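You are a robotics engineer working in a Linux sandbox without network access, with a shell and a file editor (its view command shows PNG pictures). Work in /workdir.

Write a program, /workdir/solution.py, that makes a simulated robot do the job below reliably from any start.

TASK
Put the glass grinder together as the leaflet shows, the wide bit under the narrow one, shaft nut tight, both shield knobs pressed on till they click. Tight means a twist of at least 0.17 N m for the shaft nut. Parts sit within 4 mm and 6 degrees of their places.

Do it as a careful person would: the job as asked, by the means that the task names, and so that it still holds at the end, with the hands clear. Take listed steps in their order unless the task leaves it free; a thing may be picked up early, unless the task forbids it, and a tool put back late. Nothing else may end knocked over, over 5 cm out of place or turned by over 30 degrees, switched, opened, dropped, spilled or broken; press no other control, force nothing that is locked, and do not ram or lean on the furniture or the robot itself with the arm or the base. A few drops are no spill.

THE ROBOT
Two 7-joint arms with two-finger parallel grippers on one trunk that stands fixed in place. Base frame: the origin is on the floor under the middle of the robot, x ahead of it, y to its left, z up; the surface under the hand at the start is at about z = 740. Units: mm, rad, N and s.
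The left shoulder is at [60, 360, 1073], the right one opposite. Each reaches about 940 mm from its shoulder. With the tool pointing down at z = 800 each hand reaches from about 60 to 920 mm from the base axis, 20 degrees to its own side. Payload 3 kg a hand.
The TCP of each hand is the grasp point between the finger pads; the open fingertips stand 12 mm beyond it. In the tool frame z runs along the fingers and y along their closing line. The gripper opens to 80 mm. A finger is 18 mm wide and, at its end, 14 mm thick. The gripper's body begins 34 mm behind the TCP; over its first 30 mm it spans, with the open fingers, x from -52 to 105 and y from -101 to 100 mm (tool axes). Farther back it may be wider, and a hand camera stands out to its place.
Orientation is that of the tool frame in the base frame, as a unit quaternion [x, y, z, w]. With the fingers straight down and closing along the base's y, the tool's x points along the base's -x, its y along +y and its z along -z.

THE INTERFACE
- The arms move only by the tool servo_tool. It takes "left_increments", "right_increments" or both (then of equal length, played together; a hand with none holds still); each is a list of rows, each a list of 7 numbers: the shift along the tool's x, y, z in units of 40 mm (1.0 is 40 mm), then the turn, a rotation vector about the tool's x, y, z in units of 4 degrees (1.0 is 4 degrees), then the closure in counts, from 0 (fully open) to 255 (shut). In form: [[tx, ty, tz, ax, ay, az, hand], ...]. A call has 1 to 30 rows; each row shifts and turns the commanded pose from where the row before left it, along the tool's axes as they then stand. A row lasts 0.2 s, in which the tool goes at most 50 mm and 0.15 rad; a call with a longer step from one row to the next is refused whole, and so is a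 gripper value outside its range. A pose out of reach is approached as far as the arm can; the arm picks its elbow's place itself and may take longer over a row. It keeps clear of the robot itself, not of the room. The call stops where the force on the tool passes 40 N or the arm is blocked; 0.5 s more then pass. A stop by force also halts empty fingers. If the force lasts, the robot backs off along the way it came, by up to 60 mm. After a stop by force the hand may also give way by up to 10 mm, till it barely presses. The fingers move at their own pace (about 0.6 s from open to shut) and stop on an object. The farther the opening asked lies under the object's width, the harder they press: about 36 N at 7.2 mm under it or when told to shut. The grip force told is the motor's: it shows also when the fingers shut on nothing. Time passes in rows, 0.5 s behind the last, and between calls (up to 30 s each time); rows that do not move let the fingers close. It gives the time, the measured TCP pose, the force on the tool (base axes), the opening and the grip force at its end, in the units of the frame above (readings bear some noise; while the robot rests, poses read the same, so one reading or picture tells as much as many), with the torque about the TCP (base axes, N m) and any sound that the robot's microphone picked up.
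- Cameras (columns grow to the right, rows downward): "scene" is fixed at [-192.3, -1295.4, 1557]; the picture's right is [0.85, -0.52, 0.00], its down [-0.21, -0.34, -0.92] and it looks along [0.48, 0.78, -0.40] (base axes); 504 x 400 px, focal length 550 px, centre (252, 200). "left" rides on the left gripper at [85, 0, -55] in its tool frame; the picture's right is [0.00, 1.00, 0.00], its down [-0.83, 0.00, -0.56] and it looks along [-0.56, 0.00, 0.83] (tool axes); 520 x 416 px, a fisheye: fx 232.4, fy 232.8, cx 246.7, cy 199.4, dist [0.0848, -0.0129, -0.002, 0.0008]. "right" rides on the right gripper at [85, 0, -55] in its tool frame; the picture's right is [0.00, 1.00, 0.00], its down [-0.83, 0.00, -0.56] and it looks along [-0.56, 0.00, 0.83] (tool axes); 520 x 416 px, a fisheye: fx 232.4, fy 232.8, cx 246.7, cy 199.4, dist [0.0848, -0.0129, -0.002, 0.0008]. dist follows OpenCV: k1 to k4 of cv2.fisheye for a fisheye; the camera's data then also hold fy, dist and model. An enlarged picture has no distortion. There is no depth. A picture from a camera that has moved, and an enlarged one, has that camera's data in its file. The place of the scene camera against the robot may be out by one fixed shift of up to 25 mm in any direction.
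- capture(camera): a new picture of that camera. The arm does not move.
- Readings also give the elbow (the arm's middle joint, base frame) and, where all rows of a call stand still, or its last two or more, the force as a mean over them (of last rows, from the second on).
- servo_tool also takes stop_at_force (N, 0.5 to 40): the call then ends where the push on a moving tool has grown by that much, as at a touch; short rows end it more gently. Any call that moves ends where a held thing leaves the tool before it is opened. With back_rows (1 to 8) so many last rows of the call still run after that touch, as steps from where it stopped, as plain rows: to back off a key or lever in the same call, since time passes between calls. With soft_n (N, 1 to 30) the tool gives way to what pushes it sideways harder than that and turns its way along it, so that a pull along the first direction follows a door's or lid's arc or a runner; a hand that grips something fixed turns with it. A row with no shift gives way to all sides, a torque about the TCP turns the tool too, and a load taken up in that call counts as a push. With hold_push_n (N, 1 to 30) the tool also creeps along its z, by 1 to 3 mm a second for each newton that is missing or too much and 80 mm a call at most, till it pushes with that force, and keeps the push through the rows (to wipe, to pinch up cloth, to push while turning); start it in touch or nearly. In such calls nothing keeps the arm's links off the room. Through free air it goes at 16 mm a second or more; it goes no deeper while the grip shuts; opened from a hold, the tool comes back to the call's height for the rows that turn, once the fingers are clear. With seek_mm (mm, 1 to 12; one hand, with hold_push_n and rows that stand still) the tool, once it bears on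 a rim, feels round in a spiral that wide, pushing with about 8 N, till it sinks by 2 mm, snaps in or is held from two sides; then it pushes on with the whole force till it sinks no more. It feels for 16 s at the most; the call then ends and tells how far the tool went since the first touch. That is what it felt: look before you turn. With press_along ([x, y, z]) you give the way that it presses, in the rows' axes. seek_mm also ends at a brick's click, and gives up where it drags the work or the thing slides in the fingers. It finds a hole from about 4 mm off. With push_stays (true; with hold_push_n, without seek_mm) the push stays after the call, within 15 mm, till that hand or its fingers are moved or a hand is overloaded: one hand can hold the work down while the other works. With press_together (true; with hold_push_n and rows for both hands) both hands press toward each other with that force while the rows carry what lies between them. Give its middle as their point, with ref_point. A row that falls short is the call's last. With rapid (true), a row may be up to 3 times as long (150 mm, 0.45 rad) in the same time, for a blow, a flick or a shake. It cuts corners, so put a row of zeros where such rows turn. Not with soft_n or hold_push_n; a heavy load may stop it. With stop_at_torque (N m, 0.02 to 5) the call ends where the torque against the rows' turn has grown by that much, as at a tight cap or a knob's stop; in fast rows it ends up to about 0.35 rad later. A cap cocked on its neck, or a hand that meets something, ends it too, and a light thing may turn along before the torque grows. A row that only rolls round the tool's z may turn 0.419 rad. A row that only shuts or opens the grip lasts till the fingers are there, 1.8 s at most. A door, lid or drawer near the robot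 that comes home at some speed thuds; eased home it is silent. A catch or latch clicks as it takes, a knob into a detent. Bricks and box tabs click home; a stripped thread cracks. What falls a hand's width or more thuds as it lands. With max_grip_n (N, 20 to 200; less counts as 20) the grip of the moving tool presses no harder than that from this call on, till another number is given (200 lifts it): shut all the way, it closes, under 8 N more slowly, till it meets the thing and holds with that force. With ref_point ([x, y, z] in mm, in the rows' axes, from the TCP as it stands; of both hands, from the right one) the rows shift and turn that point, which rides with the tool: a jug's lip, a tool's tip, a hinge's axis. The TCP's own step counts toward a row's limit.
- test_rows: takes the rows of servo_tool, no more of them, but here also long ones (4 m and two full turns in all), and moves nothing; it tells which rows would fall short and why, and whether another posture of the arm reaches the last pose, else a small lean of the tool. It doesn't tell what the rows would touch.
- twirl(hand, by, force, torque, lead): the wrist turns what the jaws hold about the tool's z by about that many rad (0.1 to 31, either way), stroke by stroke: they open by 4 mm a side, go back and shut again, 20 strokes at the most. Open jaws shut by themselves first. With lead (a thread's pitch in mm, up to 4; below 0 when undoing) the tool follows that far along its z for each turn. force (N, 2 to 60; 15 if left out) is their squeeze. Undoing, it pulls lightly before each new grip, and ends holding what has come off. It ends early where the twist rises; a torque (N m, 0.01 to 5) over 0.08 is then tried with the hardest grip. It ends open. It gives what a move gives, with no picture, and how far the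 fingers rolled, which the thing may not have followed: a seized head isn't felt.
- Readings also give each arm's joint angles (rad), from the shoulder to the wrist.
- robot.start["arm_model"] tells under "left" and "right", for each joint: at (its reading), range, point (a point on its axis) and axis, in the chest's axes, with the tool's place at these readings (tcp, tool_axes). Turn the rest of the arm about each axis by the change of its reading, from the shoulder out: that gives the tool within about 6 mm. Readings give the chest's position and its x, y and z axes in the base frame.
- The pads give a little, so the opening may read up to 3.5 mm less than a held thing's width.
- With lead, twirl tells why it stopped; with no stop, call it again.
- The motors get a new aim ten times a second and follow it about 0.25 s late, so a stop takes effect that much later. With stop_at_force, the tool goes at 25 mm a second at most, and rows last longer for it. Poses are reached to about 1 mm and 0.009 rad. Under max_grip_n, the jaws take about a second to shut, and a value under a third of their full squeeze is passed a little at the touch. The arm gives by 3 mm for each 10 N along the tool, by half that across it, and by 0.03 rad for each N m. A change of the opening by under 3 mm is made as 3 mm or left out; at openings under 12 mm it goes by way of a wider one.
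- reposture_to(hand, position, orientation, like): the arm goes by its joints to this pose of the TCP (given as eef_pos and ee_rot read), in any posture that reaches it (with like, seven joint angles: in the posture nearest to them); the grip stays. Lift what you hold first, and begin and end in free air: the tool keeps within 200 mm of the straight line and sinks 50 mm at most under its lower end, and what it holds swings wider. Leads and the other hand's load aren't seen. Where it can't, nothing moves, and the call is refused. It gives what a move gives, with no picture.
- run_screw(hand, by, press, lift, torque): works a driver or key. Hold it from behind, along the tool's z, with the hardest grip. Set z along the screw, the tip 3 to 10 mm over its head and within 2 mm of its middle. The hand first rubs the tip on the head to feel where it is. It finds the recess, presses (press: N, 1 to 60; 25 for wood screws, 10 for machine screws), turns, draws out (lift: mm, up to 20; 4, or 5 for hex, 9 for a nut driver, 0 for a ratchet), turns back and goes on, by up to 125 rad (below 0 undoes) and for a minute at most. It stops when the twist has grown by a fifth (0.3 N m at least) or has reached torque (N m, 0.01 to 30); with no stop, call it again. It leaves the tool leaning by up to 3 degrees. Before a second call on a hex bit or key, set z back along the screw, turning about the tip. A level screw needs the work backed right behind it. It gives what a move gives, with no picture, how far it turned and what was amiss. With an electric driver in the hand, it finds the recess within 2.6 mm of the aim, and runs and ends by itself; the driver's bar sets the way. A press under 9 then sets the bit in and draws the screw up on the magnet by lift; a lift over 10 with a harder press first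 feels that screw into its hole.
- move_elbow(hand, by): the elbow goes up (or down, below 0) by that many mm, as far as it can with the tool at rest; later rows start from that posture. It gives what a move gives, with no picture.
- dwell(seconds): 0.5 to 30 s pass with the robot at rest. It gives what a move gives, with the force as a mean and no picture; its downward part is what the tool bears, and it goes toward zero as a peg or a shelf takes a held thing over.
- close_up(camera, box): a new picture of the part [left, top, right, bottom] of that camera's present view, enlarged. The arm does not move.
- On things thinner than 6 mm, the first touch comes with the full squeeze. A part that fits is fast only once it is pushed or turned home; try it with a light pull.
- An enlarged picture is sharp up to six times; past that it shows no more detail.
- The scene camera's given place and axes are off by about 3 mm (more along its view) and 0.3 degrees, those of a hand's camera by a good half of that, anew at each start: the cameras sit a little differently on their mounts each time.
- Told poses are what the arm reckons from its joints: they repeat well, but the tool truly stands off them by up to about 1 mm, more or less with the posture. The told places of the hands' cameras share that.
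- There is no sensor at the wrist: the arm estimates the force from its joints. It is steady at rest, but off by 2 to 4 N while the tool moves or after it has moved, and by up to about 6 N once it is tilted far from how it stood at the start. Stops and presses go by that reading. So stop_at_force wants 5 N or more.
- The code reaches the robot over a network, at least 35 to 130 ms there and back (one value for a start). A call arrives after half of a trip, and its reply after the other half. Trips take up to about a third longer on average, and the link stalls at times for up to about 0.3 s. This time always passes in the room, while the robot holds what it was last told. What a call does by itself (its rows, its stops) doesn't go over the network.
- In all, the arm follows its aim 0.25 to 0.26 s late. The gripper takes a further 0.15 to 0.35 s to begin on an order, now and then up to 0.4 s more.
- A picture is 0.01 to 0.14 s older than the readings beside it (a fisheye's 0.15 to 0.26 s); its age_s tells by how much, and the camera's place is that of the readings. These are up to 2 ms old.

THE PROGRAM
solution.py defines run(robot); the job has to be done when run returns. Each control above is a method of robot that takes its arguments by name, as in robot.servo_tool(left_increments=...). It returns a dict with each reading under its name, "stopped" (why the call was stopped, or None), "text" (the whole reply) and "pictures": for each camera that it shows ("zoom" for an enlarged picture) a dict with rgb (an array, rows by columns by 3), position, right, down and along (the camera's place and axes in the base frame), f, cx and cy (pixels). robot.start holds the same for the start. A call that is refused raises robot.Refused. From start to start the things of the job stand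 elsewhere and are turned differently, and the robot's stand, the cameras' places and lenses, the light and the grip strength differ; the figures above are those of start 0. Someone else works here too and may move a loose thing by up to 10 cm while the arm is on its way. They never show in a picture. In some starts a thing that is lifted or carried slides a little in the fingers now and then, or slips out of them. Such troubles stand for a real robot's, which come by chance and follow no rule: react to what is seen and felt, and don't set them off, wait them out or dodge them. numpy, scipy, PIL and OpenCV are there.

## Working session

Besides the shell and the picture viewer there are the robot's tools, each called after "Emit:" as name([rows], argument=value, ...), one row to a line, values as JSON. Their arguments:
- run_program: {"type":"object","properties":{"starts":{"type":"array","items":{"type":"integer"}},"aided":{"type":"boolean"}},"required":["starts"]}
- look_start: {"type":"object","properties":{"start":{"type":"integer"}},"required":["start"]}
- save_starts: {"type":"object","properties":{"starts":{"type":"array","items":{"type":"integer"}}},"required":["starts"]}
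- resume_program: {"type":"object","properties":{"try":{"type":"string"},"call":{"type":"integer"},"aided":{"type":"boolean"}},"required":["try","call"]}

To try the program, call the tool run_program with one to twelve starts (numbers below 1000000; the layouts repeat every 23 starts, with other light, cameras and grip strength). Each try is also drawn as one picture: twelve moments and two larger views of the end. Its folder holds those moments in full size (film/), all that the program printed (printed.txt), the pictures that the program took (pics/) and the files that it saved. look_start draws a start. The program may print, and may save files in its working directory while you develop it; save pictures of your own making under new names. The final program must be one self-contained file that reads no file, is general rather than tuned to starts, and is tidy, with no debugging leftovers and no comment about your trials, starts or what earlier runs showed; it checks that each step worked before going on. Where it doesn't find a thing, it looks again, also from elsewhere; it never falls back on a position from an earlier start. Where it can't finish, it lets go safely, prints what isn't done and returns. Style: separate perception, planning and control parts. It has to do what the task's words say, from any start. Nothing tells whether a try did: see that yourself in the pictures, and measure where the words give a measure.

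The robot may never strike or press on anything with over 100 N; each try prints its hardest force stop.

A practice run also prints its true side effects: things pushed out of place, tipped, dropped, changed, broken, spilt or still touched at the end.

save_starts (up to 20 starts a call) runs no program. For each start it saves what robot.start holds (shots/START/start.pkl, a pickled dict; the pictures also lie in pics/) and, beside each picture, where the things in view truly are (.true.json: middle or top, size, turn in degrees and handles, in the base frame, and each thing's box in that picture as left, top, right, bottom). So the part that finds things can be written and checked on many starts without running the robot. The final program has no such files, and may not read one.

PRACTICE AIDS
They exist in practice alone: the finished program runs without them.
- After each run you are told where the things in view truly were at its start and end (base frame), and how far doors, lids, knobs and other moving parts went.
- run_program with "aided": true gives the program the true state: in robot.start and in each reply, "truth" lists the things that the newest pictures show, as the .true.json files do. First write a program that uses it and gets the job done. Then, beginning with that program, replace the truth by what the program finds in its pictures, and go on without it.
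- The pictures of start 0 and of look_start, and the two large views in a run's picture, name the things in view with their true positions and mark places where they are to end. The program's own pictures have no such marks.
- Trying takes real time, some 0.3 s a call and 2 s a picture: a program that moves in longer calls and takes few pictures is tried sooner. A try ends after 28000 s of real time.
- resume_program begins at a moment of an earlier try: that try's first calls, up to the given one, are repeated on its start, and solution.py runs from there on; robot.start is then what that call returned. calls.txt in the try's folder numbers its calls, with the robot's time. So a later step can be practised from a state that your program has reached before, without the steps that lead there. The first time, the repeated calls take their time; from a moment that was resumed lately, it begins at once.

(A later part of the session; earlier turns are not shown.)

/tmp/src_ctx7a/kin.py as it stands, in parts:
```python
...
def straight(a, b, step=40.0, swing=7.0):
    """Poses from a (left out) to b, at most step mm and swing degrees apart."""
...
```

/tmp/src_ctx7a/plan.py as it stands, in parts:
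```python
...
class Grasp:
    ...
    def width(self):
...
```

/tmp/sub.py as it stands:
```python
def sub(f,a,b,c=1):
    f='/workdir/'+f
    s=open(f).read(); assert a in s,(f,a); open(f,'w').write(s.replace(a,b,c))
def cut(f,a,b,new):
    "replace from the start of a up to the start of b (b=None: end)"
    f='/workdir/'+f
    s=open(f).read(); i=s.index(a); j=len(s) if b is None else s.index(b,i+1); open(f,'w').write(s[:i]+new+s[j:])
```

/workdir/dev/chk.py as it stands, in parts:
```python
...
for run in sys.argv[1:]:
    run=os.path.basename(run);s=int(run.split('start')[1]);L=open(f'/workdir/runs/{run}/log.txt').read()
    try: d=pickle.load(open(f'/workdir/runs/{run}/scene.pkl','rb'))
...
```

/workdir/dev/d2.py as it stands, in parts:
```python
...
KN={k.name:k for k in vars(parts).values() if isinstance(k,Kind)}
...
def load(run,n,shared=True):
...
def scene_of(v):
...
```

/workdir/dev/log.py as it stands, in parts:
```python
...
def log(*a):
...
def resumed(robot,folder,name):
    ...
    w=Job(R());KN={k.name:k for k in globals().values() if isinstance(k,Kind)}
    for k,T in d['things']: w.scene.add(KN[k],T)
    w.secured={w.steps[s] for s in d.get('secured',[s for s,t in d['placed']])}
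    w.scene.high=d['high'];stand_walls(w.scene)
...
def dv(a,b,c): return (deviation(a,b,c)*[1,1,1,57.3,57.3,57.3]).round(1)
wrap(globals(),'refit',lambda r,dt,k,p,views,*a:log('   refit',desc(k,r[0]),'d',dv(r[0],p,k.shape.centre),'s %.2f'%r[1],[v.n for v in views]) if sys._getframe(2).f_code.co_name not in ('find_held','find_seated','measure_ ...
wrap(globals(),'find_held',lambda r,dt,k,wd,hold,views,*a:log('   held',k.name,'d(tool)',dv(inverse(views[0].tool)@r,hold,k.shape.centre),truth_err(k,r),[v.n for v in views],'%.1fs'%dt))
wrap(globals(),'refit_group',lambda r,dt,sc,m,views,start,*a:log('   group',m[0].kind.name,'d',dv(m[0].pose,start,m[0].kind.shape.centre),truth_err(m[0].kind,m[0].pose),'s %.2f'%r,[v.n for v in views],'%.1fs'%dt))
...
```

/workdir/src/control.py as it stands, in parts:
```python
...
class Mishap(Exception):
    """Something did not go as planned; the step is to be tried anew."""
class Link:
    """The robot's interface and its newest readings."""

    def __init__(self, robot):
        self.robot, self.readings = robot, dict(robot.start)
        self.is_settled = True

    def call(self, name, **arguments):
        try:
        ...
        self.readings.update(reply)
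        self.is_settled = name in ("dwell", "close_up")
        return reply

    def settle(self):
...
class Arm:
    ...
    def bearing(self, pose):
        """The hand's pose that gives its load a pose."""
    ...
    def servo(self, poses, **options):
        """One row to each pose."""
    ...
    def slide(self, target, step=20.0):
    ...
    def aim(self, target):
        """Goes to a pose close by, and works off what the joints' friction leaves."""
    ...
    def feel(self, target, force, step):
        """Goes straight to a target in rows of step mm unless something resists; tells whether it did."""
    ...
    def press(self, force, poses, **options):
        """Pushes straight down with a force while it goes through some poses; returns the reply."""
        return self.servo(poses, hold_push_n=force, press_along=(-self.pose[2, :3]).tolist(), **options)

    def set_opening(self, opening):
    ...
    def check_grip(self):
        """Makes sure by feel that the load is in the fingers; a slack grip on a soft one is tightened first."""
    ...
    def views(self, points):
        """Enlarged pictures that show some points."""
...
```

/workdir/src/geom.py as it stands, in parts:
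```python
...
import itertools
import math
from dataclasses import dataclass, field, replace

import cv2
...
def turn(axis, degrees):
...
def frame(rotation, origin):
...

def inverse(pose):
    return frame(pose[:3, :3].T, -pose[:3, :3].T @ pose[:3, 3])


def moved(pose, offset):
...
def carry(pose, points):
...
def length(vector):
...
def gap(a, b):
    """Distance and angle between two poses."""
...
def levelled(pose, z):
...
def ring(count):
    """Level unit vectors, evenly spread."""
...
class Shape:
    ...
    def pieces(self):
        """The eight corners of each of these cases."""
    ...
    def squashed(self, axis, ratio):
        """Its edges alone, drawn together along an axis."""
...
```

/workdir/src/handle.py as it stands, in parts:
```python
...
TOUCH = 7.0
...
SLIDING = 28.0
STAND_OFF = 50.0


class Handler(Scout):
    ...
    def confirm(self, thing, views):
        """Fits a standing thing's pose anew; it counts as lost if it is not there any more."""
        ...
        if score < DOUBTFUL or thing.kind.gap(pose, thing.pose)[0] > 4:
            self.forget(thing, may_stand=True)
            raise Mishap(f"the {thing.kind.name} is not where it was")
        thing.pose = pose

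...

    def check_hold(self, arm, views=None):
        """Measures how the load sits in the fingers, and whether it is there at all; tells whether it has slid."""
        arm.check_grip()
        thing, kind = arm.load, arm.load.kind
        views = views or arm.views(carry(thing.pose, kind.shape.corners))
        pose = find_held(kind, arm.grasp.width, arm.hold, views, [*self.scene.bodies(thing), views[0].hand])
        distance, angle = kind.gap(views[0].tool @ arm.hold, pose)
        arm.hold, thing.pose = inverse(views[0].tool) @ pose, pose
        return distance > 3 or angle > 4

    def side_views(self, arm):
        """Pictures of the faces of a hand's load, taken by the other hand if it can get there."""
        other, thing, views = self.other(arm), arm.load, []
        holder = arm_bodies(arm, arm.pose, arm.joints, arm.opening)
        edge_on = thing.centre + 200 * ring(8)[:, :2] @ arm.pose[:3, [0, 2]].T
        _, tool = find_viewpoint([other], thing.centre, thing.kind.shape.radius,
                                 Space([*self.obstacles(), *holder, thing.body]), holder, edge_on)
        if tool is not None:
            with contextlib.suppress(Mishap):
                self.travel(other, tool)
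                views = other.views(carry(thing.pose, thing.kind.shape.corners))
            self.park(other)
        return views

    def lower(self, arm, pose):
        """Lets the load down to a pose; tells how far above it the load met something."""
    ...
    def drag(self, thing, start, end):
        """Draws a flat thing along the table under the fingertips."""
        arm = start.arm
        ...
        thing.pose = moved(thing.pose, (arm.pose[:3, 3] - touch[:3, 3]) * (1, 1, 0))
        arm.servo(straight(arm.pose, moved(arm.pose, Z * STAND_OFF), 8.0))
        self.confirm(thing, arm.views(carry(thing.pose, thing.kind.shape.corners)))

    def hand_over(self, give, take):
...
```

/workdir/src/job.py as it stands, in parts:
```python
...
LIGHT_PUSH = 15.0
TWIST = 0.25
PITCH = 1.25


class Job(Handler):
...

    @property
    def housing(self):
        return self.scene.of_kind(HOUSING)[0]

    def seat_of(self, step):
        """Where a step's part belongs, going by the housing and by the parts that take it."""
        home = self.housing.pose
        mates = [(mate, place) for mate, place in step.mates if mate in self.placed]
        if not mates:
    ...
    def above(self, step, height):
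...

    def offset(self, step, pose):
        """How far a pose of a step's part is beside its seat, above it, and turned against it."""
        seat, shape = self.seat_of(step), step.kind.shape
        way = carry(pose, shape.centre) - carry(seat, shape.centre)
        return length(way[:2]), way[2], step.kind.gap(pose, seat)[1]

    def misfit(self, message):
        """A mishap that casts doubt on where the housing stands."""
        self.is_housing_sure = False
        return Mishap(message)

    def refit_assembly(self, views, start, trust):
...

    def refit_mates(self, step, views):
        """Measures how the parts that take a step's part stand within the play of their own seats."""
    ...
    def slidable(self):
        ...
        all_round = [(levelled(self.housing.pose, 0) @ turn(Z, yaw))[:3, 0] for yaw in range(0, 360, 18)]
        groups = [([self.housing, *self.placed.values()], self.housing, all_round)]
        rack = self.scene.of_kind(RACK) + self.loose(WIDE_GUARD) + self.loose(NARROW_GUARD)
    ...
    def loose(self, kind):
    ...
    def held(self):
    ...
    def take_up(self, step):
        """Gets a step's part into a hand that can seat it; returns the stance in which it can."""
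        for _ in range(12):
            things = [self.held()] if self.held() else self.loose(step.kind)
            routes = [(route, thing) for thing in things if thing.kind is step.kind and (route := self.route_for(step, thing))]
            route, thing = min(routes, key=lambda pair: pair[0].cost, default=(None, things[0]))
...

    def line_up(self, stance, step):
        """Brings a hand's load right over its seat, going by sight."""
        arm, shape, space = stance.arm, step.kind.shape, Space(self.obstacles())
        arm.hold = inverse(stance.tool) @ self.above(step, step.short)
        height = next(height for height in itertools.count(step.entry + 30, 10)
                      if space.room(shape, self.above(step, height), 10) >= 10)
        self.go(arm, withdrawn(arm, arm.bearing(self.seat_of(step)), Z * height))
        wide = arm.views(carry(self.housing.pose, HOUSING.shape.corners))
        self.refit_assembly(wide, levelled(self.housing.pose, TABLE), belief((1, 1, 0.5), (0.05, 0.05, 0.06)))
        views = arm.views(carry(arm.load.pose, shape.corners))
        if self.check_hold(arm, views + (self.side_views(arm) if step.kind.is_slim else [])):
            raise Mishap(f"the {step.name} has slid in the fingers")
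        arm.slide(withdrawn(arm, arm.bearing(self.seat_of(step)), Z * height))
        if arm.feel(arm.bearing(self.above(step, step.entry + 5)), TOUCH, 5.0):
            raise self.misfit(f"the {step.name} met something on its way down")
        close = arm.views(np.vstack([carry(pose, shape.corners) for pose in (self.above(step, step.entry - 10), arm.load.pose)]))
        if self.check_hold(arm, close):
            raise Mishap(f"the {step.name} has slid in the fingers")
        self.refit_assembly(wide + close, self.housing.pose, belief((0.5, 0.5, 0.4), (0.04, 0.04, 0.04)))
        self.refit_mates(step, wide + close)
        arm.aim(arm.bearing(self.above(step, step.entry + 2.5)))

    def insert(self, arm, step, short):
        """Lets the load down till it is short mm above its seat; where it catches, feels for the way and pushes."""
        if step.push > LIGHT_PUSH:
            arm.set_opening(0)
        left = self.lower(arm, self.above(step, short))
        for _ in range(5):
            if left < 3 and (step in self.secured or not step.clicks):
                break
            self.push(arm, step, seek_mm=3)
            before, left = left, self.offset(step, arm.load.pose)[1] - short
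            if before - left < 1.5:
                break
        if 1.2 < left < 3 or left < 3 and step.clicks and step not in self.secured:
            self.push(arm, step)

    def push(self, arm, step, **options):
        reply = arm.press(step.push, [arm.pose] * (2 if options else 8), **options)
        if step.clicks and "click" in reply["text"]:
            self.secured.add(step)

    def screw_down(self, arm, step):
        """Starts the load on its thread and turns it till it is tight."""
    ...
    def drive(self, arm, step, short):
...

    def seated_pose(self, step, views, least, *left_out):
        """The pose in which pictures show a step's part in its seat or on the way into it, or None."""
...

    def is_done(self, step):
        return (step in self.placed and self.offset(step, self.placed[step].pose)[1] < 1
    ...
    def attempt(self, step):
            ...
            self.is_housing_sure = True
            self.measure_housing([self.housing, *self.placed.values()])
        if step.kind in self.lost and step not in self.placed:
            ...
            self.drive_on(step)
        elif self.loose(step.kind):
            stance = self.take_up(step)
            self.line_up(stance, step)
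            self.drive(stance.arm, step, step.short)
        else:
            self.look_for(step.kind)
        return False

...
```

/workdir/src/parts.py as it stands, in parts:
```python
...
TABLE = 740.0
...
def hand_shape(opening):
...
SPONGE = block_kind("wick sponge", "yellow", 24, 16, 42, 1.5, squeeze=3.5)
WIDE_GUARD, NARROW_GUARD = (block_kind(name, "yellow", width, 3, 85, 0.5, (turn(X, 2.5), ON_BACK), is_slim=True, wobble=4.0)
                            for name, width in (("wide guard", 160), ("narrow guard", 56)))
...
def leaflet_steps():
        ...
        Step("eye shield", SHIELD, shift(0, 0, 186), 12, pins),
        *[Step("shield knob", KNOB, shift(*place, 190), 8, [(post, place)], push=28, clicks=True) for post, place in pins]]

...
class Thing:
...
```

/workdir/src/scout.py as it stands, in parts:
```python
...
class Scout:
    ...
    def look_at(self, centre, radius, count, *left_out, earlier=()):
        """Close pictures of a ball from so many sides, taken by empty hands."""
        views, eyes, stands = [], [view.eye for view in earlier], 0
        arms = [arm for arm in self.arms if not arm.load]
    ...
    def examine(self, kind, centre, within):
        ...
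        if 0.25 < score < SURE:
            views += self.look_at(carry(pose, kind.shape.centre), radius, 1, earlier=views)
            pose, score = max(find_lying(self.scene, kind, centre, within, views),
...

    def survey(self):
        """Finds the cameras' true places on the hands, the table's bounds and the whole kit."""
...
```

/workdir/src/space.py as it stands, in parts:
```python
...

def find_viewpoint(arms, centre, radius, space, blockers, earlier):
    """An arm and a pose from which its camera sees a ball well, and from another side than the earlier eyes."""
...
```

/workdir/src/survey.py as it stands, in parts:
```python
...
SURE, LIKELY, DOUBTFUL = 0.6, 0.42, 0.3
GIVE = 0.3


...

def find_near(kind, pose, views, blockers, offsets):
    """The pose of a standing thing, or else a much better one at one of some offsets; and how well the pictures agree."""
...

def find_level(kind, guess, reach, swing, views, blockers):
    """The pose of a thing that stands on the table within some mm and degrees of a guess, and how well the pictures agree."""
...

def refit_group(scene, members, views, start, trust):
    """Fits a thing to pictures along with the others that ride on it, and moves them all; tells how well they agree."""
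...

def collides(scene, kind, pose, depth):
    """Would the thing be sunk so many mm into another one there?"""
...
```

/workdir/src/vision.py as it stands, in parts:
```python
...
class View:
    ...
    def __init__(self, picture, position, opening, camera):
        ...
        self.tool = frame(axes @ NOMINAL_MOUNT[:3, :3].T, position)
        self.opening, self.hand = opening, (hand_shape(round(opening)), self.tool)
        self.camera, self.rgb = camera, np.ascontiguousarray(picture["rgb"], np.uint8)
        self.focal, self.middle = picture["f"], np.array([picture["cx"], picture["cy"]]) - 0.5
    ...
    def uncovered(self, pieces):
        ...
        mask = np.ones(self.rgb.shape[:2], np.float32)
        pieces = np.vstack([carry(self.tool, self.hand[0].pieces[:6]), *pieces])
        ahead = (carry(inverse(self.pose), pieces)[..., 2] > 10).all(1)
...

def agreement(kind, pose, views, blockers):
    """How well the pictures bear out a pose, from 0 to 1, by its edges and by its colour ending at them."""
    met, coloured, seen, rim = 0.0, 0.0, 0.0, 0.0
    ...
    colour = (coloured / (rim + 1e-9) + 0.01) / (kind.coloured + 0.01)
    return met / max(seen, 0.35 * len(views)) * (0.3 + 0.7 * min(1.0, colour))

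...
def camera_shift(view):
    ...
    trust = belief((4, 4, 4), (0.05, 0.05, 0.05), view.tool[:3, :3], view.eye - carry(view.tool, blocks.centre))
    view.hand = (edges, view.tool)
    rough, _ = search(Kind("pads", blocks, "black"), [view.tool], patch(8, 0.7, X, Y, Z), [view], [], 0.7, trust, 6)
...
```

```bash
cd /workdir; cat > /tmp/ed.py <<'EOF'
from sub import *
sub('src/geom.py','''def inverse(pose):
    return frame(pose[:3, :3].T, -pose[:3, :3].T @ pose[:3, 3])
''','''def inverse(pose):
    return np.linalg.inv(pose)
''')
sub('src/parts.py','wobble=4.0','wobble=5.0')
sub('src/parts.py','push=28, clicks=True','push=30, clicks=True')
sub('src/vision.py','''        self.opening, self.hand = opening, (hand_shape(round(opening)), self.tool)
        self.camera, self.rgb''','''        self.opening, self.gripper = opening, hand_shape(round(opening))
        self.camera, self.rgb''')
sub('src/vision.py','''    @property
    def pose(self):
        return self.tool @ self.camera.mount
''','''    @property
    def hand(self):
        return self.gripper, self.tool

    @property
    def pose(self):
        return self.tool @ self.camera.mount
''')
sub('src/vision.py','self.hand[0].pieces[:6]','self.gripper.pieces[:6]')
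sub('src/vision.py','view.hand = (edges, view.tool)','view.gripper = edges')
sub('src/vision.py','''def agreement(kind, pose, views, blockers):
    """How well the pictures bear out a pose, from 0 to 1, by its edges and by its colour ending at them."""''','''def agreement(kind, pose, views, blockers, enough=0.35):
    """How well the pictures bear out a pose, from 0 to 1, by its edges and by its colour ending at them.

    It is less where the share of the edges that is in sight is not enough.
    """''')
sub('src/vision.py','return met / max(seen, 0.35 * len(views))','return met / max(seen, enough * len(views))')

cut('src/survey.py','def find_near(','def find_level(','''def leaning(kind, pose):
    """A standing thing at each lean that its slot allows, the least first."""
    return [pose @ turn(X, lean) for lean in sorted(range(-int(kind.wobble), int(kind.wobble) + 1), key=abs)]


def find_near(kind, pose, views, blockers, offsets):
    """The pose of a standing thing, or else a much better one at one of some offsets; and how well the pictures agree."""
    trust = belief((2, 2, 0.7), (kind.wobble, 0.4, 3) if kind.wobble > 1 else (0.4, 0.4, 3),
                   pose[:3, :3] if kind.wobble > 1 else np.eye(3), pose[:3, 3] - carry(pose, kind.shape.centre))
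    kept = refit(kind, pose, views, blockers, trust)
    other = search(kind, leaning(kind, pose), offsets, views, blockers, 1.2, trust, 3)
    return other if other[1] > kept[1] + 0.05 else kept


''')
cut('src/survey.py','def refit_group(','def collides(','''def fit_group(scene, members, views, start, trust):
    """The pose of a thing, fitted to pictures along with those of its riders that sit firmly."""
    base, *riders = firm = [thing for thing in members if thing.kind.wobble < 1]
    return fit(base.kind.shape, start, views, scene.bodies(*firm), trust, (3, 2.5, 2, 1.5, 1, 0.8, 0.7),
               [(thing.kind.shape, inverse(base.pose) @ thing.pose) for thing in riders])


def refit_group(scene, members, views, start, trust):
    """Moves a thing and its riders to where pictures show them; tells how well these agree."""
    change = fit_group(scene, members, views, start, trust) @ inverse(members[0].pose)
    for thing in members:
        thing.pose = change @ thing.pose
    return max(agreement(thing.kind, thing.pose, views, scene.bodies(thing), 0.15)
               for thing in members if thing.kind.bears)


def align(scene, members, views):
    """Shifts pictures till they show a thing and its riders where these are thought to be, as the arms err by a little."""
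    home = members[0].pose
    for view in views:
        seen = fit_group(scene, members, [view], home, belief((0.5, 0.5, 0.5), (0.005, 0.005, 0.005)))
        view.tool = moved(view.tool, (home - seen)[:3, 3])
    return views


def find_held(kind, hold, tool, squash, views, blockers):
    """The pose of a part between the pads, where it may have slid or swung; squash is the share left of its width.

    Pictures from the other hand tell nothing finer across the pads, and edge-on ones nothing along them.
    """
    kind = replace(kind, shape=kind.shape.squashed(hold[1, :3], squash)) if kind.is_soft else kind
    axes, pivot = tool[:3, :3], -tool[:3, :3] @ carry(hold, kind.shape.centre)
    is_own = gap(views[0].tool, tool)[0] < 10
    if is_own and kind.is_slim or sum(Tracing(kind.shape, tool @ hold, view, blockers).share for view in views) < 0.25:
        return refit(kind, tool @ hold, views, blockers, belief((0.02, 0.4, 0.02), (1.0, 0.01, 1.0), axes, pivot))[0]
    across, tilt = (0.4, 1.0) if is_own else (0.02, 0.01)
    kept = refit(kind, tool @ hold, views, blockers, belief((1.0, across, 0.6), (tilt, 1.5, tilt), axes, pivot))
    swing = min(8.0, math.degrees(3 / kind.shape.radius))
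    guesses = [tool @ turn(Y, swing * k) @ hold for k in sorted(range(-6, 7), key=abs)]
    slid = search(kind, guesses, patch(10, 1.2, axes[:, 0], axes[:, 2]), views, blockers, 1.2,
                  belief((5, across, 5), (1.5 * tilt, 10, 1.5 * tilt), axes, pivot), 3)
    return (slid if slid[1] > kept[1] + 0.08 else kept)[0]


def find_seated(step, seat, views, blockers):
    """The pose of a part in its seat or on the way into it, and how well the pictures agree."""
    kind, in_slot = step.kind, step.kind.wobble > 1
    trust = belief((2 if in_slot else 1, 0.5, 0.5), (kind.wobble, 0.4, 0.4), seat[:3, :3], -seat[:3, :3] @ kind.shape.centre)
    along, heights = patch(10 * in_slot, 1.2, seat[:3, 0]), np.arange(3, step.entry + 2, 1.0)[:, None, None] * Z
    home = search(kind, leaning(kind, seat), along, views, blockers, 1.2, trust, 3)
    trust = belief((1, 1, 0.7), (max(kind.wobble, 2), 2, 1), seat[:3, :3])
    proud = search(kind, leaning(kind, seat), (heights + along).reshape(-1, 3), views, blockers, 1.2, trust, 3)
    return proud if proud[1] > home[1] + 0.08 else home


''')
EOF
cd /tmp && python3 ed.py; cd /workdir/dev; cat > t30.py <<'EOF'
# offline: seated fits and housing checks on stored views
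from sim import *
from job import *
import re
np.set_printoptions(precision=1,suppress=True)
steps=leaflet_steps()
def ortho(T):
    return frame(Rotation.from_matrix(T[:3,:3]).as_matrix(),T[:3,3])
for run in sys.argv[1:]:
    k=None;seen=set()
    for l in open(f'/workdir/runs/{run}/log.txt'):
        m=re.search(r'===== .* state(\d\d)',l)
        if m: k=int(m[1])
        if 'SEATED' in l and k is not None and k<15:
            if (k,len([1 for s in seen if s[0]==k]))[1]>=2: continue
            seen.add((k,l))
            ns=eval(l[l.rindex('['):]);views=[load(run,n) for n in ns];step=steps[k]
            sc=scene_of(views[-1])
            H=sc.of_kind(HOUSING)[0];seat=H.pose@step.seat;c=carry(seat,step.kind.shape.centre)
            ths=[t for t in sc.of_kind(step.kind) if length((t.centre-c)[:2])<8]
            members=[H]+[t for t in sc.things if t not in ths and t is not H and any(s.kind is t.kind and length(t.centre-carry(H.pose@s.seat,t.kind.shape.centre))<6 for s in steps)]
            out=[]
            for al in (0,1):
                if al:
                    b=[v.tool[:3,3].copy() for v in views];align(sc,members,views);sh=max(length(v.tool[:3,3]-x) for v,x in zip(views,b))
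                p,s=find_seated(step,seat,views,sc.bodies(*ths))
                out.append('%s %.1f s%.2f'%(carry(p,step.kind.shape.centre)-c,step.kind.gap(p,seat)[1],s))
            print(run[4:],step.name,'| old',re.search(r'SEATED (.*?) TRUE|SEATED (.*s \S+)',l)[0][7:-4].replace('  ',' '),'|',*out,'sh %.1f'%sh,'|',(re.search(r'off (.*tilt \d+)',l) or [0,''])[1],flush=True)
EOF
(python3 t30.py 039_start0 039_start4 > /tmp/a.txt &  python3 t30.py 039_start9 039_start5 > /tmp/b.txt; wait); cat /tmp/a.txt /tmp/b.txt | sed 's/  */ /g; s/\[ /[/g'
```

```text
start0 water tray | old [1.3 1.4 0.5] s 0.73 | [0.1 -0.7 -0.2] 0.9 s0.64 [0.1 -0.7 0.5] 0.3 s0.82 sh 1.5 | [0. -0. 0.] tilt 0
start0 shaft seal | old [0.3 17.6 1.4] s 0.76 | [-0.3 0.2 17.6] 1.4 s0.76 [-0.1 -0.2 18. ] 1.1 s0.78 sh 1.3 | [0. -0. 18.] tilt 0
start0 shaft seal | old [0.7 0.9 1.8] s 0.78 | [-0.2 0.7 0.8] 0.1 s0.76 [-0.1 0.1 0.2] 0.2 s0.79 sh 1.2 | [0. -0. 1.] tilt 0
start0 filler block | old [1.1 0.5 0.6] s 0.75 | [0.9 0.6 0.6] 0.3 s0.76 [0.9 -0.3 0.3] 0.2 s0.81 sh 1.1 | [0. -0. -0.] tilt 0
start0 wick sponge | old [0.4 0.4 1. ] s 0.83 | [0.7 -0.7 0.4] 0.5 s0.84 [0.5 -0.9 -0.1] 0.2 s0.82 sh 1.2 | [1. -1. 0.] tilt 0
start0 wide bit | old [1. 0.4 1.8] s 0.56 | [0.6 -0.3 0.3] 0.0 s0.58 [0.2 0.3 0.2] 0.5 s0.71 sh 1.5 | [0. -0. 0.] tilt 0
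start0 narrow bit | old [0.5 0.8 0.5] s 0.70 | [0.3 0.4 0.8] 0.2 s0.69 [0.1 -0.2 -0. ] 0.2 s0.72 sh 1.4 | [0. -0. 0.] tilt 0
start0 shaft nut | old [0.3 0.8 0.8] s | [-0.1 -0.2 0.7] 0.1 s0.77 [-0.4 0.1 0.2] 0.1 s0.80 sh 1.1 | 
start0 work grid | old [0.5 0.1 0.8] s 0.68 | [0.3 -0. 0.3] 0.8 s0.63 [0.4 -0.9 0.3] 0.3 s0.78 sh 0.9 | [0. -1. -0.] tilt 0
start0 work grid | old [0.3 -1.1 3. ] s 0.63 | [0.8 -0.5 -1.1] 2.0 s0.63 [0.9 0.1 1.9] 0.2 s0.67 sh 1.8 | [0. -1. -0.] tilt 0
start0 fence | old [0.6 0.8 3.2] s 0.78 | [0.5 -1.1 0.5] 1.3 s0.71 [1. -1.3 -1.5] 0.9 s0.90 sh 1.1 | [1. -1. -1.] tilt 0
start0 wide guard | old [1.3 -0.1 1.2] s 0.57 | [1.3 -0.6 0.3] 1.7 s0.78 [-0.7 -0.6 0.2] 1.6 s0.80 sh 1.7 | [-1. -1. 0.] tilt 1
start0 narrow guard | old [0.5 3.9 1.7] s 0.48 | [1.1 1. 0.7] 1.1 s0.82 [0.9 0.1 -1. ] 1.0 s0.84 sh 2.2 | [0. 1. 0.] tilt 1
start0 narrow guard | old [0.9 2.5 0.8] s 0.59 | [1.9 0.9 0.1] 1.1 s0.76 [0.7 0. -0.3] 0.7 s0.84 sh 2.3 | [0. 1. 0.] tilt 1
start4 water tray | old [0.4 0.6 0.3] s 0.76 | [-0. 0.4 0.5] 0.3 s0.76 [-0.3 0.5 0.5] 0.4 s0.77 sh 0.5 | [-0. -0. 0.] tilt 0
start4 shaft seal | old [0.8 15.3 3.3] s 0.74 | [0.2 -0.8 15.3] 3.3 s0.74 [0.2 -0.1 15.3] 2.8 s0.72 sh 1.0 | [1. -0. 15.] tilt 4
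start4 shaft seal | old [0.7 0.4 2.1] s 0.77 | [0.3 -0.6 0.3] 0.2 s0.75 [0.3 -0. 0.8] 0.1 s0.76 sh 1.4 | [1. -0. 1.] tilt 1
start4 filler block | old [0.5 -0.9 0.4] s 0.87 | [-0. -0.4 -0.9] 0.1 s0.87 [-0.1 -0.3 0.2] 0.0 s0.84 sh 0.9 | [-0. -1. -0.] tilt 0
start4 wick sponge | old [0.6 -0.5 0.5] s 0.87 | [-0.8 0.3 -0.5] 0.4 s0.87 [-1.2 0.3 0.3] 0.3 s0.85 sh 0.7 | [-1. 0. 0.] tilt 0
start4 wide bit | old [0.3 0.5 0.6] s 0.73 | [-0.3 -0. 0.5] 0.2 s0.74 [-0.1 -0.1 0.6] 0.2 s0.64 sh 1.8 | [-0. -0. 0.] tilt 0
start4 narrow bit | old [0.4 0.4 0.2] s 0.78 | [0.4 0. 0.3] 0.1 s0.77 [0.2 -0.3 0.6] 0.1 s0.78 sh 0.6 | [1. -0. 1.] tilt 0
start4 shaft nut | old [0.4 -0.3 0.8] s | [-0.3 -0.3 -0.3] 0.1 s0.79 [-0.1 -0.1 0.6] 0.1 s0.79 sh 1.6 | 
start4 work grid | old [0.4 -0.4 1.3] s 0.73 | [-0.5 0.1 -0.4] 0.9 s0.73 [-0.2 0.3 0.2] 0.5 s0.81 sh 1.1 | [-0. 1. -0.] tilt 0
start4 work grid | old [1. -0.1 0.6] s 0.81 | [1.1 -0.5 -0.1] 0.7 s0.80 [0.9 -0.6 0.4] 0.6 s0.82 sh 0.6 | [1. -0. -0.] tilt 0
start4 fence | old [0.7 -0.9 4.5] s 0.90 | [-0.6 0.3 -0.5] 1.1 s0.87 [-0.2 0. -0.7] 1.1 s0.79 sh 1.5 | [-0. 0. -1.] tilt 0
start4 wide guard | old [1.4 0.1 1.6] s 0.14 | [-2.7 -0.6 -1.8] 3.9 s0.78 [-2.1 0.1 -0.6] 4.2 s0.85 sh 1.4 | [-2. 0. -0.] tilt 176
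start4 wide guard | old [1.5 0.4 1.1] s 0.24 | [-2.6 -0.5 -1.7] 3.9 s0.79 [-2.2 0. -0.7] 4.1 s0.82 sh 1.4 | [-2. 0. -0.] tilt 176
start4 narrow guard | old [0.5 -1.6 2. ] s 0.29 | [0.8 2. -1.1] 3.8 s0.89 [0.7 2.3 -0.1] 3.5 s0.86 sh 1.0 | [0. 2. -0.] tilt 176
start4 narrow guard | old [0.4 3.8 0.7] s 0.43 | [0.1 2. -1.3] 3.8 s0.84 [-0.1 2.2 -0.2] 3.7 s0.83 sh 1.7 | [0. 2. -0.] tilt 176
start4 narrow guard | old [0.4 11.3 0.9] s 0.24 | [-0.8 2.3 -0. ] 3.8 s0.87 [-0.6 2.3 0. ] 3.8 s0.87 sh 1.1 | [-1. 3. -0.] tilt 4
start4 narrow guard | old [0.8 0.3 1.6] s 0.35 | [-0.8 2.4 0.1] 3.7 s0.84 [-0.6 2.3 -0.3] 3.8 s0.86 sh 1.3 | [-1. 3. -0.] tilt 4
start4 shield post | old [0.9 -1.6 0.3] s 0.71 | [-0.7 -0.3 -1.5] 0.2 s0.71 [-0.1 -0.1 -0.6] 0.1 s0.73 sh 1.3 | [1. -0. 0.] tilt 0
start4 shield post | old [0.6 -0.8 0.5] s 0.79 | [-0.2 0.6 -0.9] 0.4 s0.79 [-0. -0.3 -0.6] 0.3 s0.76 sh 1.0 | [0. 0. 0.] tilt 0
start9 water tray | old [0.3 1.6 0.5] s 0.72 | [-0.3 -0.2 1.5] 0.4 s0.72 [-0.1 -0.2 1.1] 0.3 s0.64 sh 0.8 | [1. 0. 0.] tilt 0
start9 shaft seal | old [0.7 15. 0.4] s 0.78 | [-0.6 -0.4 15. ] 0.4 s0.78 [-0.5 0. 15.8] 0.6 s0.77 sh 1.4 | [-0. 0. 16.] tilt 1
start9 shaft seal | old [0.3 0.4 1.4] s 0.77 | [0.2 -0.3 0.3] 0.2 s0.76 [0.3 -0.1 0.4] 0.2 s0.68 sh 1.2 | [1. 0. 1.] tilt 0
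start9 filler block | old [0.3 -0.5 1.1] s 0.88 | [-0. 0.2 -0.5] 0.5 s0.86 [-0.2 0.1 -0.8] 0.6 s0.84 sh 1.8 | [-0. 0. -0.] tilt 0
start9 wick sponge | old [0.8 -0.8 0.4] s 0.92 | [0.3 0.6 -0.8] 0.2 s0.92 [-0.4 0.5 -0.1] 0.3 s0.85 sh 0.9 | [0. 1. 0.] tilt 0
start9 wide bit | old [0.3 0. 0.2] s 0.66 | [-0.3 0.2 0. ] 0.1 s0.66 [-0.1 -0. 0.4] 0.2 s0.68 sh 1.0 | [-0. 0. 0.] tilt 1
start9 narrow bit | old [0.3 -0.5 0.2] s 0.68 | [0.3 -0.1 -0.5] 0.0 s0.68 [0.3 -0.3 0.4] 0.1 s0.68 sh 1.4 | [1. 0. 1.] tilt 0
start9 shaft nut | old [0.4 -0.3 1.3] s | [0.1 0.3 -0.3] 0.2 s0.82 [0.1 -0. 0.2] 0.2 s0.83 sh 0.7 | 
start9 work grid | old [0.8 -0. 0.5] s 0.67 | [-0.1 0.1 0.1] 0.7 s0.54 [-0.8 -0. 0.4] 0.4 s0.69 sh 0.8 | [-1. 0. -0.] tilt 0
start9 work grid | old [1. 0.1 0.8] s 0.68 | [0.7 0.5 -0. ] 0.4 s0.68 [0.4 0.4 0.4] 0.3 s0.70 sh 0.8 | [1. 1. -0.] tilt 0
start9 fence | old [0.2 -2.2 1.5] s 0.82 | [-0.2 0.9 -0.1] 0.3 s0.74 [0.1 0.9 0.1] 0.3 s0.73 sh 0.6 | [-0. 3. -1.] tilt 0
start9 wide guard | old [1.4 0.4 3.4] s 0.24 | [-2.3 -0.1 -0.2] 3.3 s0.78 [-2.2 1.1 0.7] 3.2 s0.74 sh 0.9 | [-2. 0. -0.] tilt 3
start9 wide guard | old [1.3 0.1 1.2] s 0.22 | [-2.3 0.6 -1.2] 3.4 s0.72 [-2.2 -0.2 0.4] 3.3 s0.67 sh 1.3 | [-2. 0. -0.] tilt 3
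start9 narrow guard | old [2.5 -0.6 1.3] s 0.18 | [-0.4 2.4 0.5] 3.4 s0.73 [-0.5 2.6 0.9] 3.6 s0.62 sh 0.7 | [0. 3. -0.] tilt 4
start9 narrow guard | old [0.8 0.1 0.9] s 0.28 | [-0.5 2.4 -0.3] 3.5 s0.75 [-0.2 2.6 0.2] 3.6 s0.67 sh 1.0 | [0. 3. -0.] tilt 4
start9 narrow guard | old [1. -0.8 1.4] s 0.42 | [-0.2 1.3 -0.4] 2.0 s0.75 [-0.2 1.3 -0.7] 1.9 s0.78 sh 1.2 | [0. 2. -0.] tilt 2
start9 shield post | old [0.5 -1. 0.1] s 0.64 | [-0.2 -0.5 -0.9] 0.1 s0.64 [-0.1 -0.4 -0.7] 0.1 s0.63 sh 0.8 | [-0. 0. 0.] tilt 0
start9 shield post | old [0.5 -1.7 0.3] s 0.68 | [-0.1 -0.4 -1.6] 0.2 s0.68 [-0.4 -0.4 -1. ] 0.2 s0.70 sh 1.0 | [-0. 0. 0.] tilt 0
start5 water tray | old [0.2 -0.4 0.9] s 0.73 | [0.4 0.4 0.7] 0.4 s0.76 [0.2 0.7 0.7] 0.3 s0.78 sh 0.7 | [0. 0. 0.] tilt 0
start5 shaft seal | old [0.5 59.6 9.9] s 0.80 | [-0.4 0.4 59.6] 9.9 s0.80 [0.3 -0.1 58.5] 9.6 s0.82 sh 1.8 | [1. -1. 59.] tilt 13
start5 shaft seal | old [1. 1.9 1.1] s 0.77 | [-1. 0.3 1.8] 0.2 s0.76 [-0.2 -0.1 0.4] 0.2 s0.74 sh 1.2 | [0. -1. 1.] tilt 3
start5 filler block | old [0.2 0.8 1.4] s 0.80 | [-0.2 0.5 0.8] 0.2 s0.79 [0.3 0.6 0.2] 0.2 s0.77 sh 1.6 | [0. 0. -0.] tilt 0
start5 wick sponge | old [0.3 -0.3 0.2] s 0.89 | [0.1 0.3 -0.3] 0.1 s0.89 [0.4 0.1 0. ] 0.1 s0.91 sh 0.5 | [1. -1. 0.] tilt 0
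start5 wide bit | old [0.5 1.2 0.5] s 0.75 | [0.4 -0. 1.1] 0.3 s0.76 [-0.1 -0.4 0.2] 0.4 s0.70 sh 1.9 | [0. 0. 0.] tilt 1
start5 narrow bit | old [0.2 0.7 0.7] s 0.79 | [0.1 0.1 0.6] 0.2 s0.78 [0.1 0.3 0.5] 0.2 s0.79 sh 0.3 | [0. 1. 1.] tilt 0
start5 shaft nut | old [0.5 1.4 0.8] s | [-0.4 0.3 1.3] 0.2 s0.81 [-0. 0. -0.1] 0.1 s0.83 sh 1.7 | 
start5 work grid | old [0.8 0.2 0.9] s 0.70 | [-0.2 -0.1 0.5] 0.5 s0.72 [-0.8 0.1 0.2] 0.6 s0.83 sh 1.3 | [-0. 0. -0.] tilt 0
start5 work grid | old [0.7 0.5 0.6] s 0.86 | [0.9 0.4 0.5] 0.5 s0.85 [0.5 0.5 -0.1] 0.6 s0.86 sh 1.0 | [0. 1. -0.] tilt 0
start5 fence | old [0.5 -1.4 5.4] s 0.89 | [-0.7 -0.4 -0.5] 1.1 s0.78 [-0.8 -0.6 -0.6] 1.1 s0.83 sh 0.6 | [-1. 0. -1.] tilt 0
start5 fence | old [0.6 -1.5 6.4] s 0.63 | [-0.6 -0.3 -0.7] 1.6 s0.59 [-0.9 -0.5 -0.7] 0.9 s0.78 sh 1.3 | [-1. 0. -1.] tilt 0
start5 wide guard | old [0.2 -0.7 0.2] s 0.91 | [-0.2 -0.1 -0.6] 0.2 s0.91 [-0.4 -0.6 -0.5] 0.1 s0.89 sh 0.6 | [-0. -0. -0.] tilt 0
start5 narrow guard | old [0.4 1.3 0.1] s 0.62 | [0.2 0.9 -0.8] 1.4 s0.86 [0.5 0.9 -0.4] 1.4 s0.88 sh 0.4 | [0. 1. 0.] tilt 1
start5 narrow guard | old [0.5 -0.2 0. ] s 0.83 | [0.6 0.1 -0.1] 0.0 s0.83 [0.3 -0.2 -0.4] 0.0 s0.81 sh 1.0 | [-0. 0. -0.] tilt 0
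start5 shield post | old [0.5 -0.7 0.1] s 0.69 | [-0.5 -0.1 -0.7] 0.0 s0.69 [-0.3 -0. -0.8] 0.1 s0.69 sh 0.4 | [-0. 0. 0.] tilt 0
start5 shield post | old [1.2 0.9 1.2] s 0.72 | [0.8 0.5 0.1] 0.4 s0.75 [-0.1 -0. -0.6] 0.0 s0.70 sh 1.3 | [1. 0. 0.] tilt 0
```

```bash
cd /workdir; cat > /tmp/ed.py <<'EOF'
from sub import *
sub('src/control.py','''    """The robot's interface and its newest readings."""''','''    """The robot's interface, its newest readings, and how many clicks it has heard."""''')
sub('src/control.py','''        self.is_settled = True

    def call''','''        self.is_settled, self.clicks = True, 0

    def call''')
sub('src/control.py','''        self.is_settled = name in ("dwell", "close_up")
''','''        self.is_settled = name in ("dwell", "close_up")
        self.clicks += bool(re.search("heard:.*(click|snap)", reply["text"]))
''')
sub('src/geom.py','import math\n','import math\nimport re\n')
sub('src/control.py','''        """Pushes straight down with a force while it goes through some poses; returns the reply."""
        return self.servo''','''        """Pushes straight down with a force while it goes through some poses."""
        self.servo''')

sub('src/space.py','''def find_viewpoint(''','''def edge_on(pose, centre):
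    """Eyes round a point that lie in the plane of a pose's x and z."""
    return list(centre + 200 * ring(8)[:, :2] @ pose[:3, [0, 2]].T)


def find_viewpoint(''')
sub('src/scout.py','''        """Close pictures of a ball from so many sides, taken by empty hands."""
        views, eyes, stands = [], [view.eye for view in earlier], 0''','''        """Close pictures of a ball from so many other sides than the earlier eyes, taken by empty hands."""
        views, eyes, stands = [], list(earlier), 0''')
sub('src/scout.py','radius, 1, earlier=views)','radius, 1, earlier=[view.eye for view in views])')

cut('src/handle.py','    def check_hold(','    def lower(','''    def check_hold(self, arm, views=None):
        """Measures how the load sits in the fingers, and whether it is there at all; tells whether it has slid."""
        arm.check_grip()
        thing, kind = arm.load, arm.load.kind
        views = views or arm.views(carry(thing.pose, kind.shape.corners))
        blockers = [*self.scene.bodies(thing), (hand_shape(round(arm.opening)), arm.pose)]
        thing.pose = find_held(kind, arm.hold, arm.pose, min(1.0, (arm.opening + GIVE) / arm.grasp.width), views, blockers)
        distance, angle = kind.gap(arm.pose @ arm.hold, thing.pose)
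        arm.hold = inverse(arm.pose) @ thing.pose
        return distance > 3 or angle > 4

    def side_views(self, arm, points):
        """Pictures of some points by the faces of a hand's load, taken by the other hand if it can get there."""
        other, thing, views = self.other(arm), arm.load, []
        holder = arm_bodies(arm, arm.pose, arm.joints, arm.opening)
        _, tool = find_viewpoint([other], thing.centre, thing.kind.shape.radius, Space([*self.obstacles(), *holder, thing.body]),
                                 holder, edge_on(arm.pose, thing.centre))
        if tool is not None:
            with contextlib.suppress(Mishap):
                self.travel(other, tool)
                views = other.views(points)
            self.park(other)
        return views

''')
sub('src/survey.py','GIVE = 0.3\n','')
sub('src/handle.py','STAND_OFF = 50.0\n','STAND_OFF = 50.0\nGIVE = 0.3\n')
sub('src/handle.py','''        """Draws a flat thing along the table under the fingertips."""''','''        """Draws a flat thing along the table under the fingertips, and looks where it has got to."""''')
sub('src/handle.py','''        arm.servo(straight(arm.pose, moved(arm.pose, Z * STAND_OFF), 8.0))
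        self.confirm(thing, arm.views(carry(thing.pose, thing.kind.shape.corners)))
''','''        arm.servo(straight(arm.pose, moved(arm.pose, Z * STAND_OFF), 8.0))
        self.find_again(thing)
''')
sub('src/handle.py','''        self.forget(thing, may_stand=True)
        return self.look_for(thing.kind)
''','''        return self.find_again(thing)
''')
sub('src/scout.py','''    def survey(self):''','''    def find_again(self, thing):
        """Measures anew a thing that has been let go."""
        self.forget(thing, may_stand=True)
        return self.look_for(thing.kind)

    def survey(self):''')

sub('src/job.py','''    def seat_of(''','''    @property
    def assembly(self):
        return [self.housing, *self.placed.values()]

    def seat_of(''')
sub('src/job.py','''        groups = [([self.housing, *self.placed.values()], self.housing, all_round)]''','''        groups = [(self.assembly, self.housing, all_round)]''')
sub('src/job.py','''self.measure_housing([self.housing, *self.placed.values()])''','''self.measure_housing(self.assembly)''')
cut('src/job.py','    def offset(','    def refit_mates(','''    def offset(self, step, pose):
        """How far a pose of a step's part is beside its seat, and above it."""
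        way = carry(pose, step.kind.shape.centre) - carry(self.seat_of(step), step.kind.shape.centre)
        return length(way[:2]), way[2]

    def misfit(self, message):
        """A mishap that casts doubt on where the housing stands."""
        self.is_housing_sure = False
        return Mishap(message)

''')
cut('src/job.py','    def line_up(','    def screw_down(','''    def line_up(self, stance, step):
        """Brings a hand's load right over its seat, going by sight."""
        arm, shape, space = stance.arm, step.kind.shape, Space(self.obstacles())

        def load_and_seat():
            return np.vstack([carry(pose, shape.corners) for pose in (self.above(step, step.entry - 10), arm.load.pose)])

        def measure(views=None):
            if self.check_hold(arm, views):
                raise Mishap(f"the {step.name} has slid in the fingers")

        arm.hold = inverse(stance.tool) @ self.above(step, step.short)
        height = next(height for height in itertools.count(step.entry + 30, 10)
                      if space.room(shape, self.above(step, height), 10) >= 10)
        self.go(arm, withdrawn(arm, arm.bearing(self.seat_of(step)), Z * height))
        wide = arm.views(carry(self.housing.pose, HOUSING.shape.corners))
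        if refit_group(self.scene, self.assembly, wide, levelled(self.housing.pose, TABLE), ROUGHLY) < DOUBTFUL:
            raise self.misfit("the housing is not where it was")
        measure()
        if step.kind.is_slim and (views := self.side_views(arm, load_and_seat())):
            measure(align(self.scene, self.assembly, views))
        arm.slide(withdrawn(arm, arm.bearing(self.seat_of(step)), Z * height))
        if arm.feel(arm.bearing(self.above(step, step.entry + 5)), TOUCH, 5.0):
            raise self.misfit(f"the {step.name} met something on its way down")
        close = arm.views(load_and_seat())
        measure(close)
        refit_group(self.scene, self.assembly, wide + close, self.housing.pose, CLOSELY)
        self.refit_mates(step, wide + close)
        arm.aim(arm.bearing(self.above(step, step.entry + 2.5)))

    def insert(self, arm, step, short):
        """Lets the load down till it is short mm above its seat; where it catches, feels for the way and pushes."""
        if step.push > LIGHT_PUSH:
            arm.set_opening(0)
        clicks, near = self.link.clicks, 5 if step.clicks else 3
        left = self.lower(arm, self.above(step, short))
        for _ in range(5):
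            if left < near:
                break
            arm.press(step.push, [arm.pose] * 2, seek_mm=3)
            before, left = left, self.offset(step, arm.load.pose)[1] - short
            if before - left < 1.5:
                break
        if left < near and (self.link.clicks == clicks if step.clicks else left > 1.2):
            arm.press(step.push, [arm.pose] * 10)
        if step.clicks and self.link.clicks > clicks:
            self.secured.add(step)

''')
sub('src/job.py','''            self.push(arm, step, seek_mm=3)''','''            arm.press(step.push, [arm.pose] * 2, seek_mm=3)''')
sub('src/job.py','''PITCH = 1.25
''','''PITCH = 1.25
ROUGHLY, CLOSELY = belief((1, 1, 0.5), (0.05, 0.05, 0.06)), belief((0.5, 0.5, 0.4), (0.04, 0.04, 0.04))
''')
cut('src/job.py','    def seated_pose(','    def is_done(','''    def is_at_seat(self, step, thing, views, least):
        """Do pictures show a step's part at its seat? If so they set its pose, and whether it counts as placed."""
        align(self.scene, [part for part in self.assembly if part is not thing], views)
        pose, score = find_seated(step, self.seat_of(step), views, self.scene.bodies(thing))
        if score < least:
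            return False
        beside, height = self.offset(step, pose)
        self.placed[step], thing.pose = thing, pose
        if beside > 3.2:
            del self.placed[step]
        elif height < 2.5:
            thing.pose = moved(pose, -Z * height) if step.kind.wobble > 1 else self.seat_of(step)
        return True

    def seat_views(self, step, count, views, *left_out):
        """Pictures of a seat and of the way into it, from so many other sides than some earlier ones."""
        centre = carry(self.above(step, step.entry / 3), step.kind.shape.centre)
        eyes = [view.eye for view in views] + edge_on(self.seat_of(step), centre) * step.kind.is_slim
        return self.look_at(centre, 12 + step.entry / 2 + step.kind.shape.radius, count, *left_out, earlier=eyes)

    def inspect(self, step, views):
        """Measures how a placed part sits in its seat; it is lost if it is not there at all."""
        thing = self.placed[step]
        for count in (1, 2):
            with contextlib.suppress(Mishap):
                views = views[-2:] + self.seat_views(step, count, views, thing)
            if self.is_at_seat(step, thing, views, LIKELY if count == 1 else DOUBTFUL):
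                return
        self.forget(thing, may_stand=True)
        raise Mishap(f"the {step.name} is not in its seat")

    def look_in_seat(self, step):
        """Looks whether a part that went missing over its seat has come to rest in it."""
        thing = Thing(step.kind, self.seat_of(step))
        is_near = length((self.lost[step.kind] - thing.centre)[:2]) < 15
        if is_near and self.is_at_seat(step, thing, self.seat_views(step, 2, []), LIKELY):
            self.recall(thing)

''')
sub('src/job.py','''        for _ in range(12):
            things = [self.held()] if self.held() else self.loose(step.kind)
''','''        for _ in range(12):
            things = [self.held()] if self.held() else self.loose(step.kind) or [self.look_for(step.kind)]
''')
sub('src/job.py','''        elif self.loose(step.kind):
            stance = self.take_up(step)
            self.line_up(stance, step)
            self.drive(stance.arm, step, step.short)
        else:
            self.look_for(step.kind)
''','''        else:
            stance = self.take_up(step)
            self.line_up(stance, step)
            self.drive(stance.arm, step, step.short)
''')
sub('dev/log.py',"lambda r,dt,k,wd,hold,views,*a:log('   held',k.name,'d(tool)',dv(inverse(views[0].tool)@r,hold","lambda r,dt,k,hold,tool,sq,views,*a:log('   held',k.name,'d(tool)',dv(inverse(tool)@r,hold")
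sub('dev/log.py',"    for k,T in d['things']: w.scene.add(KN[k],T)\n    w.secured","    for k,T in d['things']: w.scene.add(KN[k],frame(Rotation.from_matrix(T[:3,:3]).as_matrix(),T[:3,3]))\n    w.secured")
EOF
cd /tmp && python3 ed.py; cd /workdir/dev; ./mk.sh log.py e5.py; python3 und.py; cat > t31.py <<'EOF'
# offline: housing check with displaced housing
from sim import *
from job import *
import re
steps=leaflet_steps();rng=np.random.default_rng(0)
for run in sys.argv[1:]:
    k=None;done=set();out=[]
    for l in open(f'/workdir/runs/{run}/log.txt'):
        m=re.search(r'===== .* state(\d\d)',l)
        if m: k=int(m[1])
        if 'group housing' in l and k is not None and k not in done:
            done.add(k)
            ns=eval(l[l.rindex('['):l.rindex(']')+1]);views=[load(run,n) for n in ns];step=steps[k];r=[]
            for far in (0,10,25,70):
                sc=scene_of(load(run,ns[-1]));H=sc.of_kind(HOUSING)[0]
                for t in sc.things: t.pose=frame(Rotation.from_matrix(t.pose[:3,:3]).as_matrix(),t.pose[:3,3])
                members=[H]+[t for t in sc.things if t is not H and any(s.kind is t.kind and length(t.centre-carry(H.pose@s.seat,t.kind.shape.centre))<6 for s in steps)]
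                d=turn(Z,rng.uniform(0,360))[:3,0]*far
                for t in members: t.pose=moved(t.pose,d)
                r.append('%02d'%(100*refit_group(sc,members,views,levelled(H.pose,TABLE),ROUGHLY)))
            out.append('%d:'%k+'/'.join(r))
    print(run[4:],*out,flush=True)
EOF
(python3 t31.py 039_start0 039_start4 039_start1 039_start6 039_start17 > /tmp/a.txt &  python3 t31.py 039_start9 039_start5 039_start10 038_start21 038_start10 038_start12 > /tmp/b.txt; wait); cat /tmp/a.txt /tmp/b.txt
```

```text
3097 /workdir/solution.py
unused globals ['_mi', 'rel']
unused methods []
unknown self attrs []
start0 0:79/24/08/12 1:83/19/09/06 2:80/25/08/19 3:80/27/21/02 4:82/44/12/01 5:83/23/09/01 6:79/18/33/09 7:68/18/08/00 8:72/79/22/03 9:73/25/21/10 10:75/34/14/10 11:75/15/11/07
start4 0:84/25/04/15 1:78/19/08/04 2:83/18/20/04 3:77/22/12/02 4:81/22/12/05 5:81/23/07/07 6:79/24/23/06 7:75/25/18/05 8:83/53/23/04 9:64/35/24/16 10:70/33/25/17 11:78/17/20/10 12:61/39/20/05 13:66/34/17/16 14:80/48/13/10 15:28/11/05/08 16:93/28/26/06
start1 0:74/18/00/00
start6 0:62/08/17/03
start17 0:50/06/04/04 1:73/30/08/02 2:76/12/13/07 3:78/19/14/03 4:71/10/03/04 5:78/22/04/03 6:77/21/12/03 7:66/36/10/07 8:71/16/19/15 9:50/37/26/12 10:56/17/08/14 11:47/41/23/06
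start9 0:70/32/04/04 1:62/19/05/03 2:60/36/08/23 3:74/25/17/02 4:76/33/10/01 5:75/21/30/01 6:75/19/33/06 7:73/18/06/01 8:64/24/18/08 9:50/18/15/12 10:67/11/28/08 11:64/26/22/07 12:54/08/24/09 13:63/24/26/15 14:72/34/27/09 15:28/10/04/03 16:93/56/10/19 17:69/15/25/08
start5 0:71/14/11/02 1:76/33/10/05 2:86/46/05/06 3:79/41/15/03 4:77/44/15/11 5:83/22/23/09 6:69/47/10/05 7:75/18/15/08 8:71/32/16/08 9:79/28/23/12 10:53/61/20/09 11:57/15/20/20 12:76/17/26/12 13:70/47/18/23 14:75/33/09/15 15:67/15/14/13
start10 0:57/02/03/00
start21
start10
start12
```

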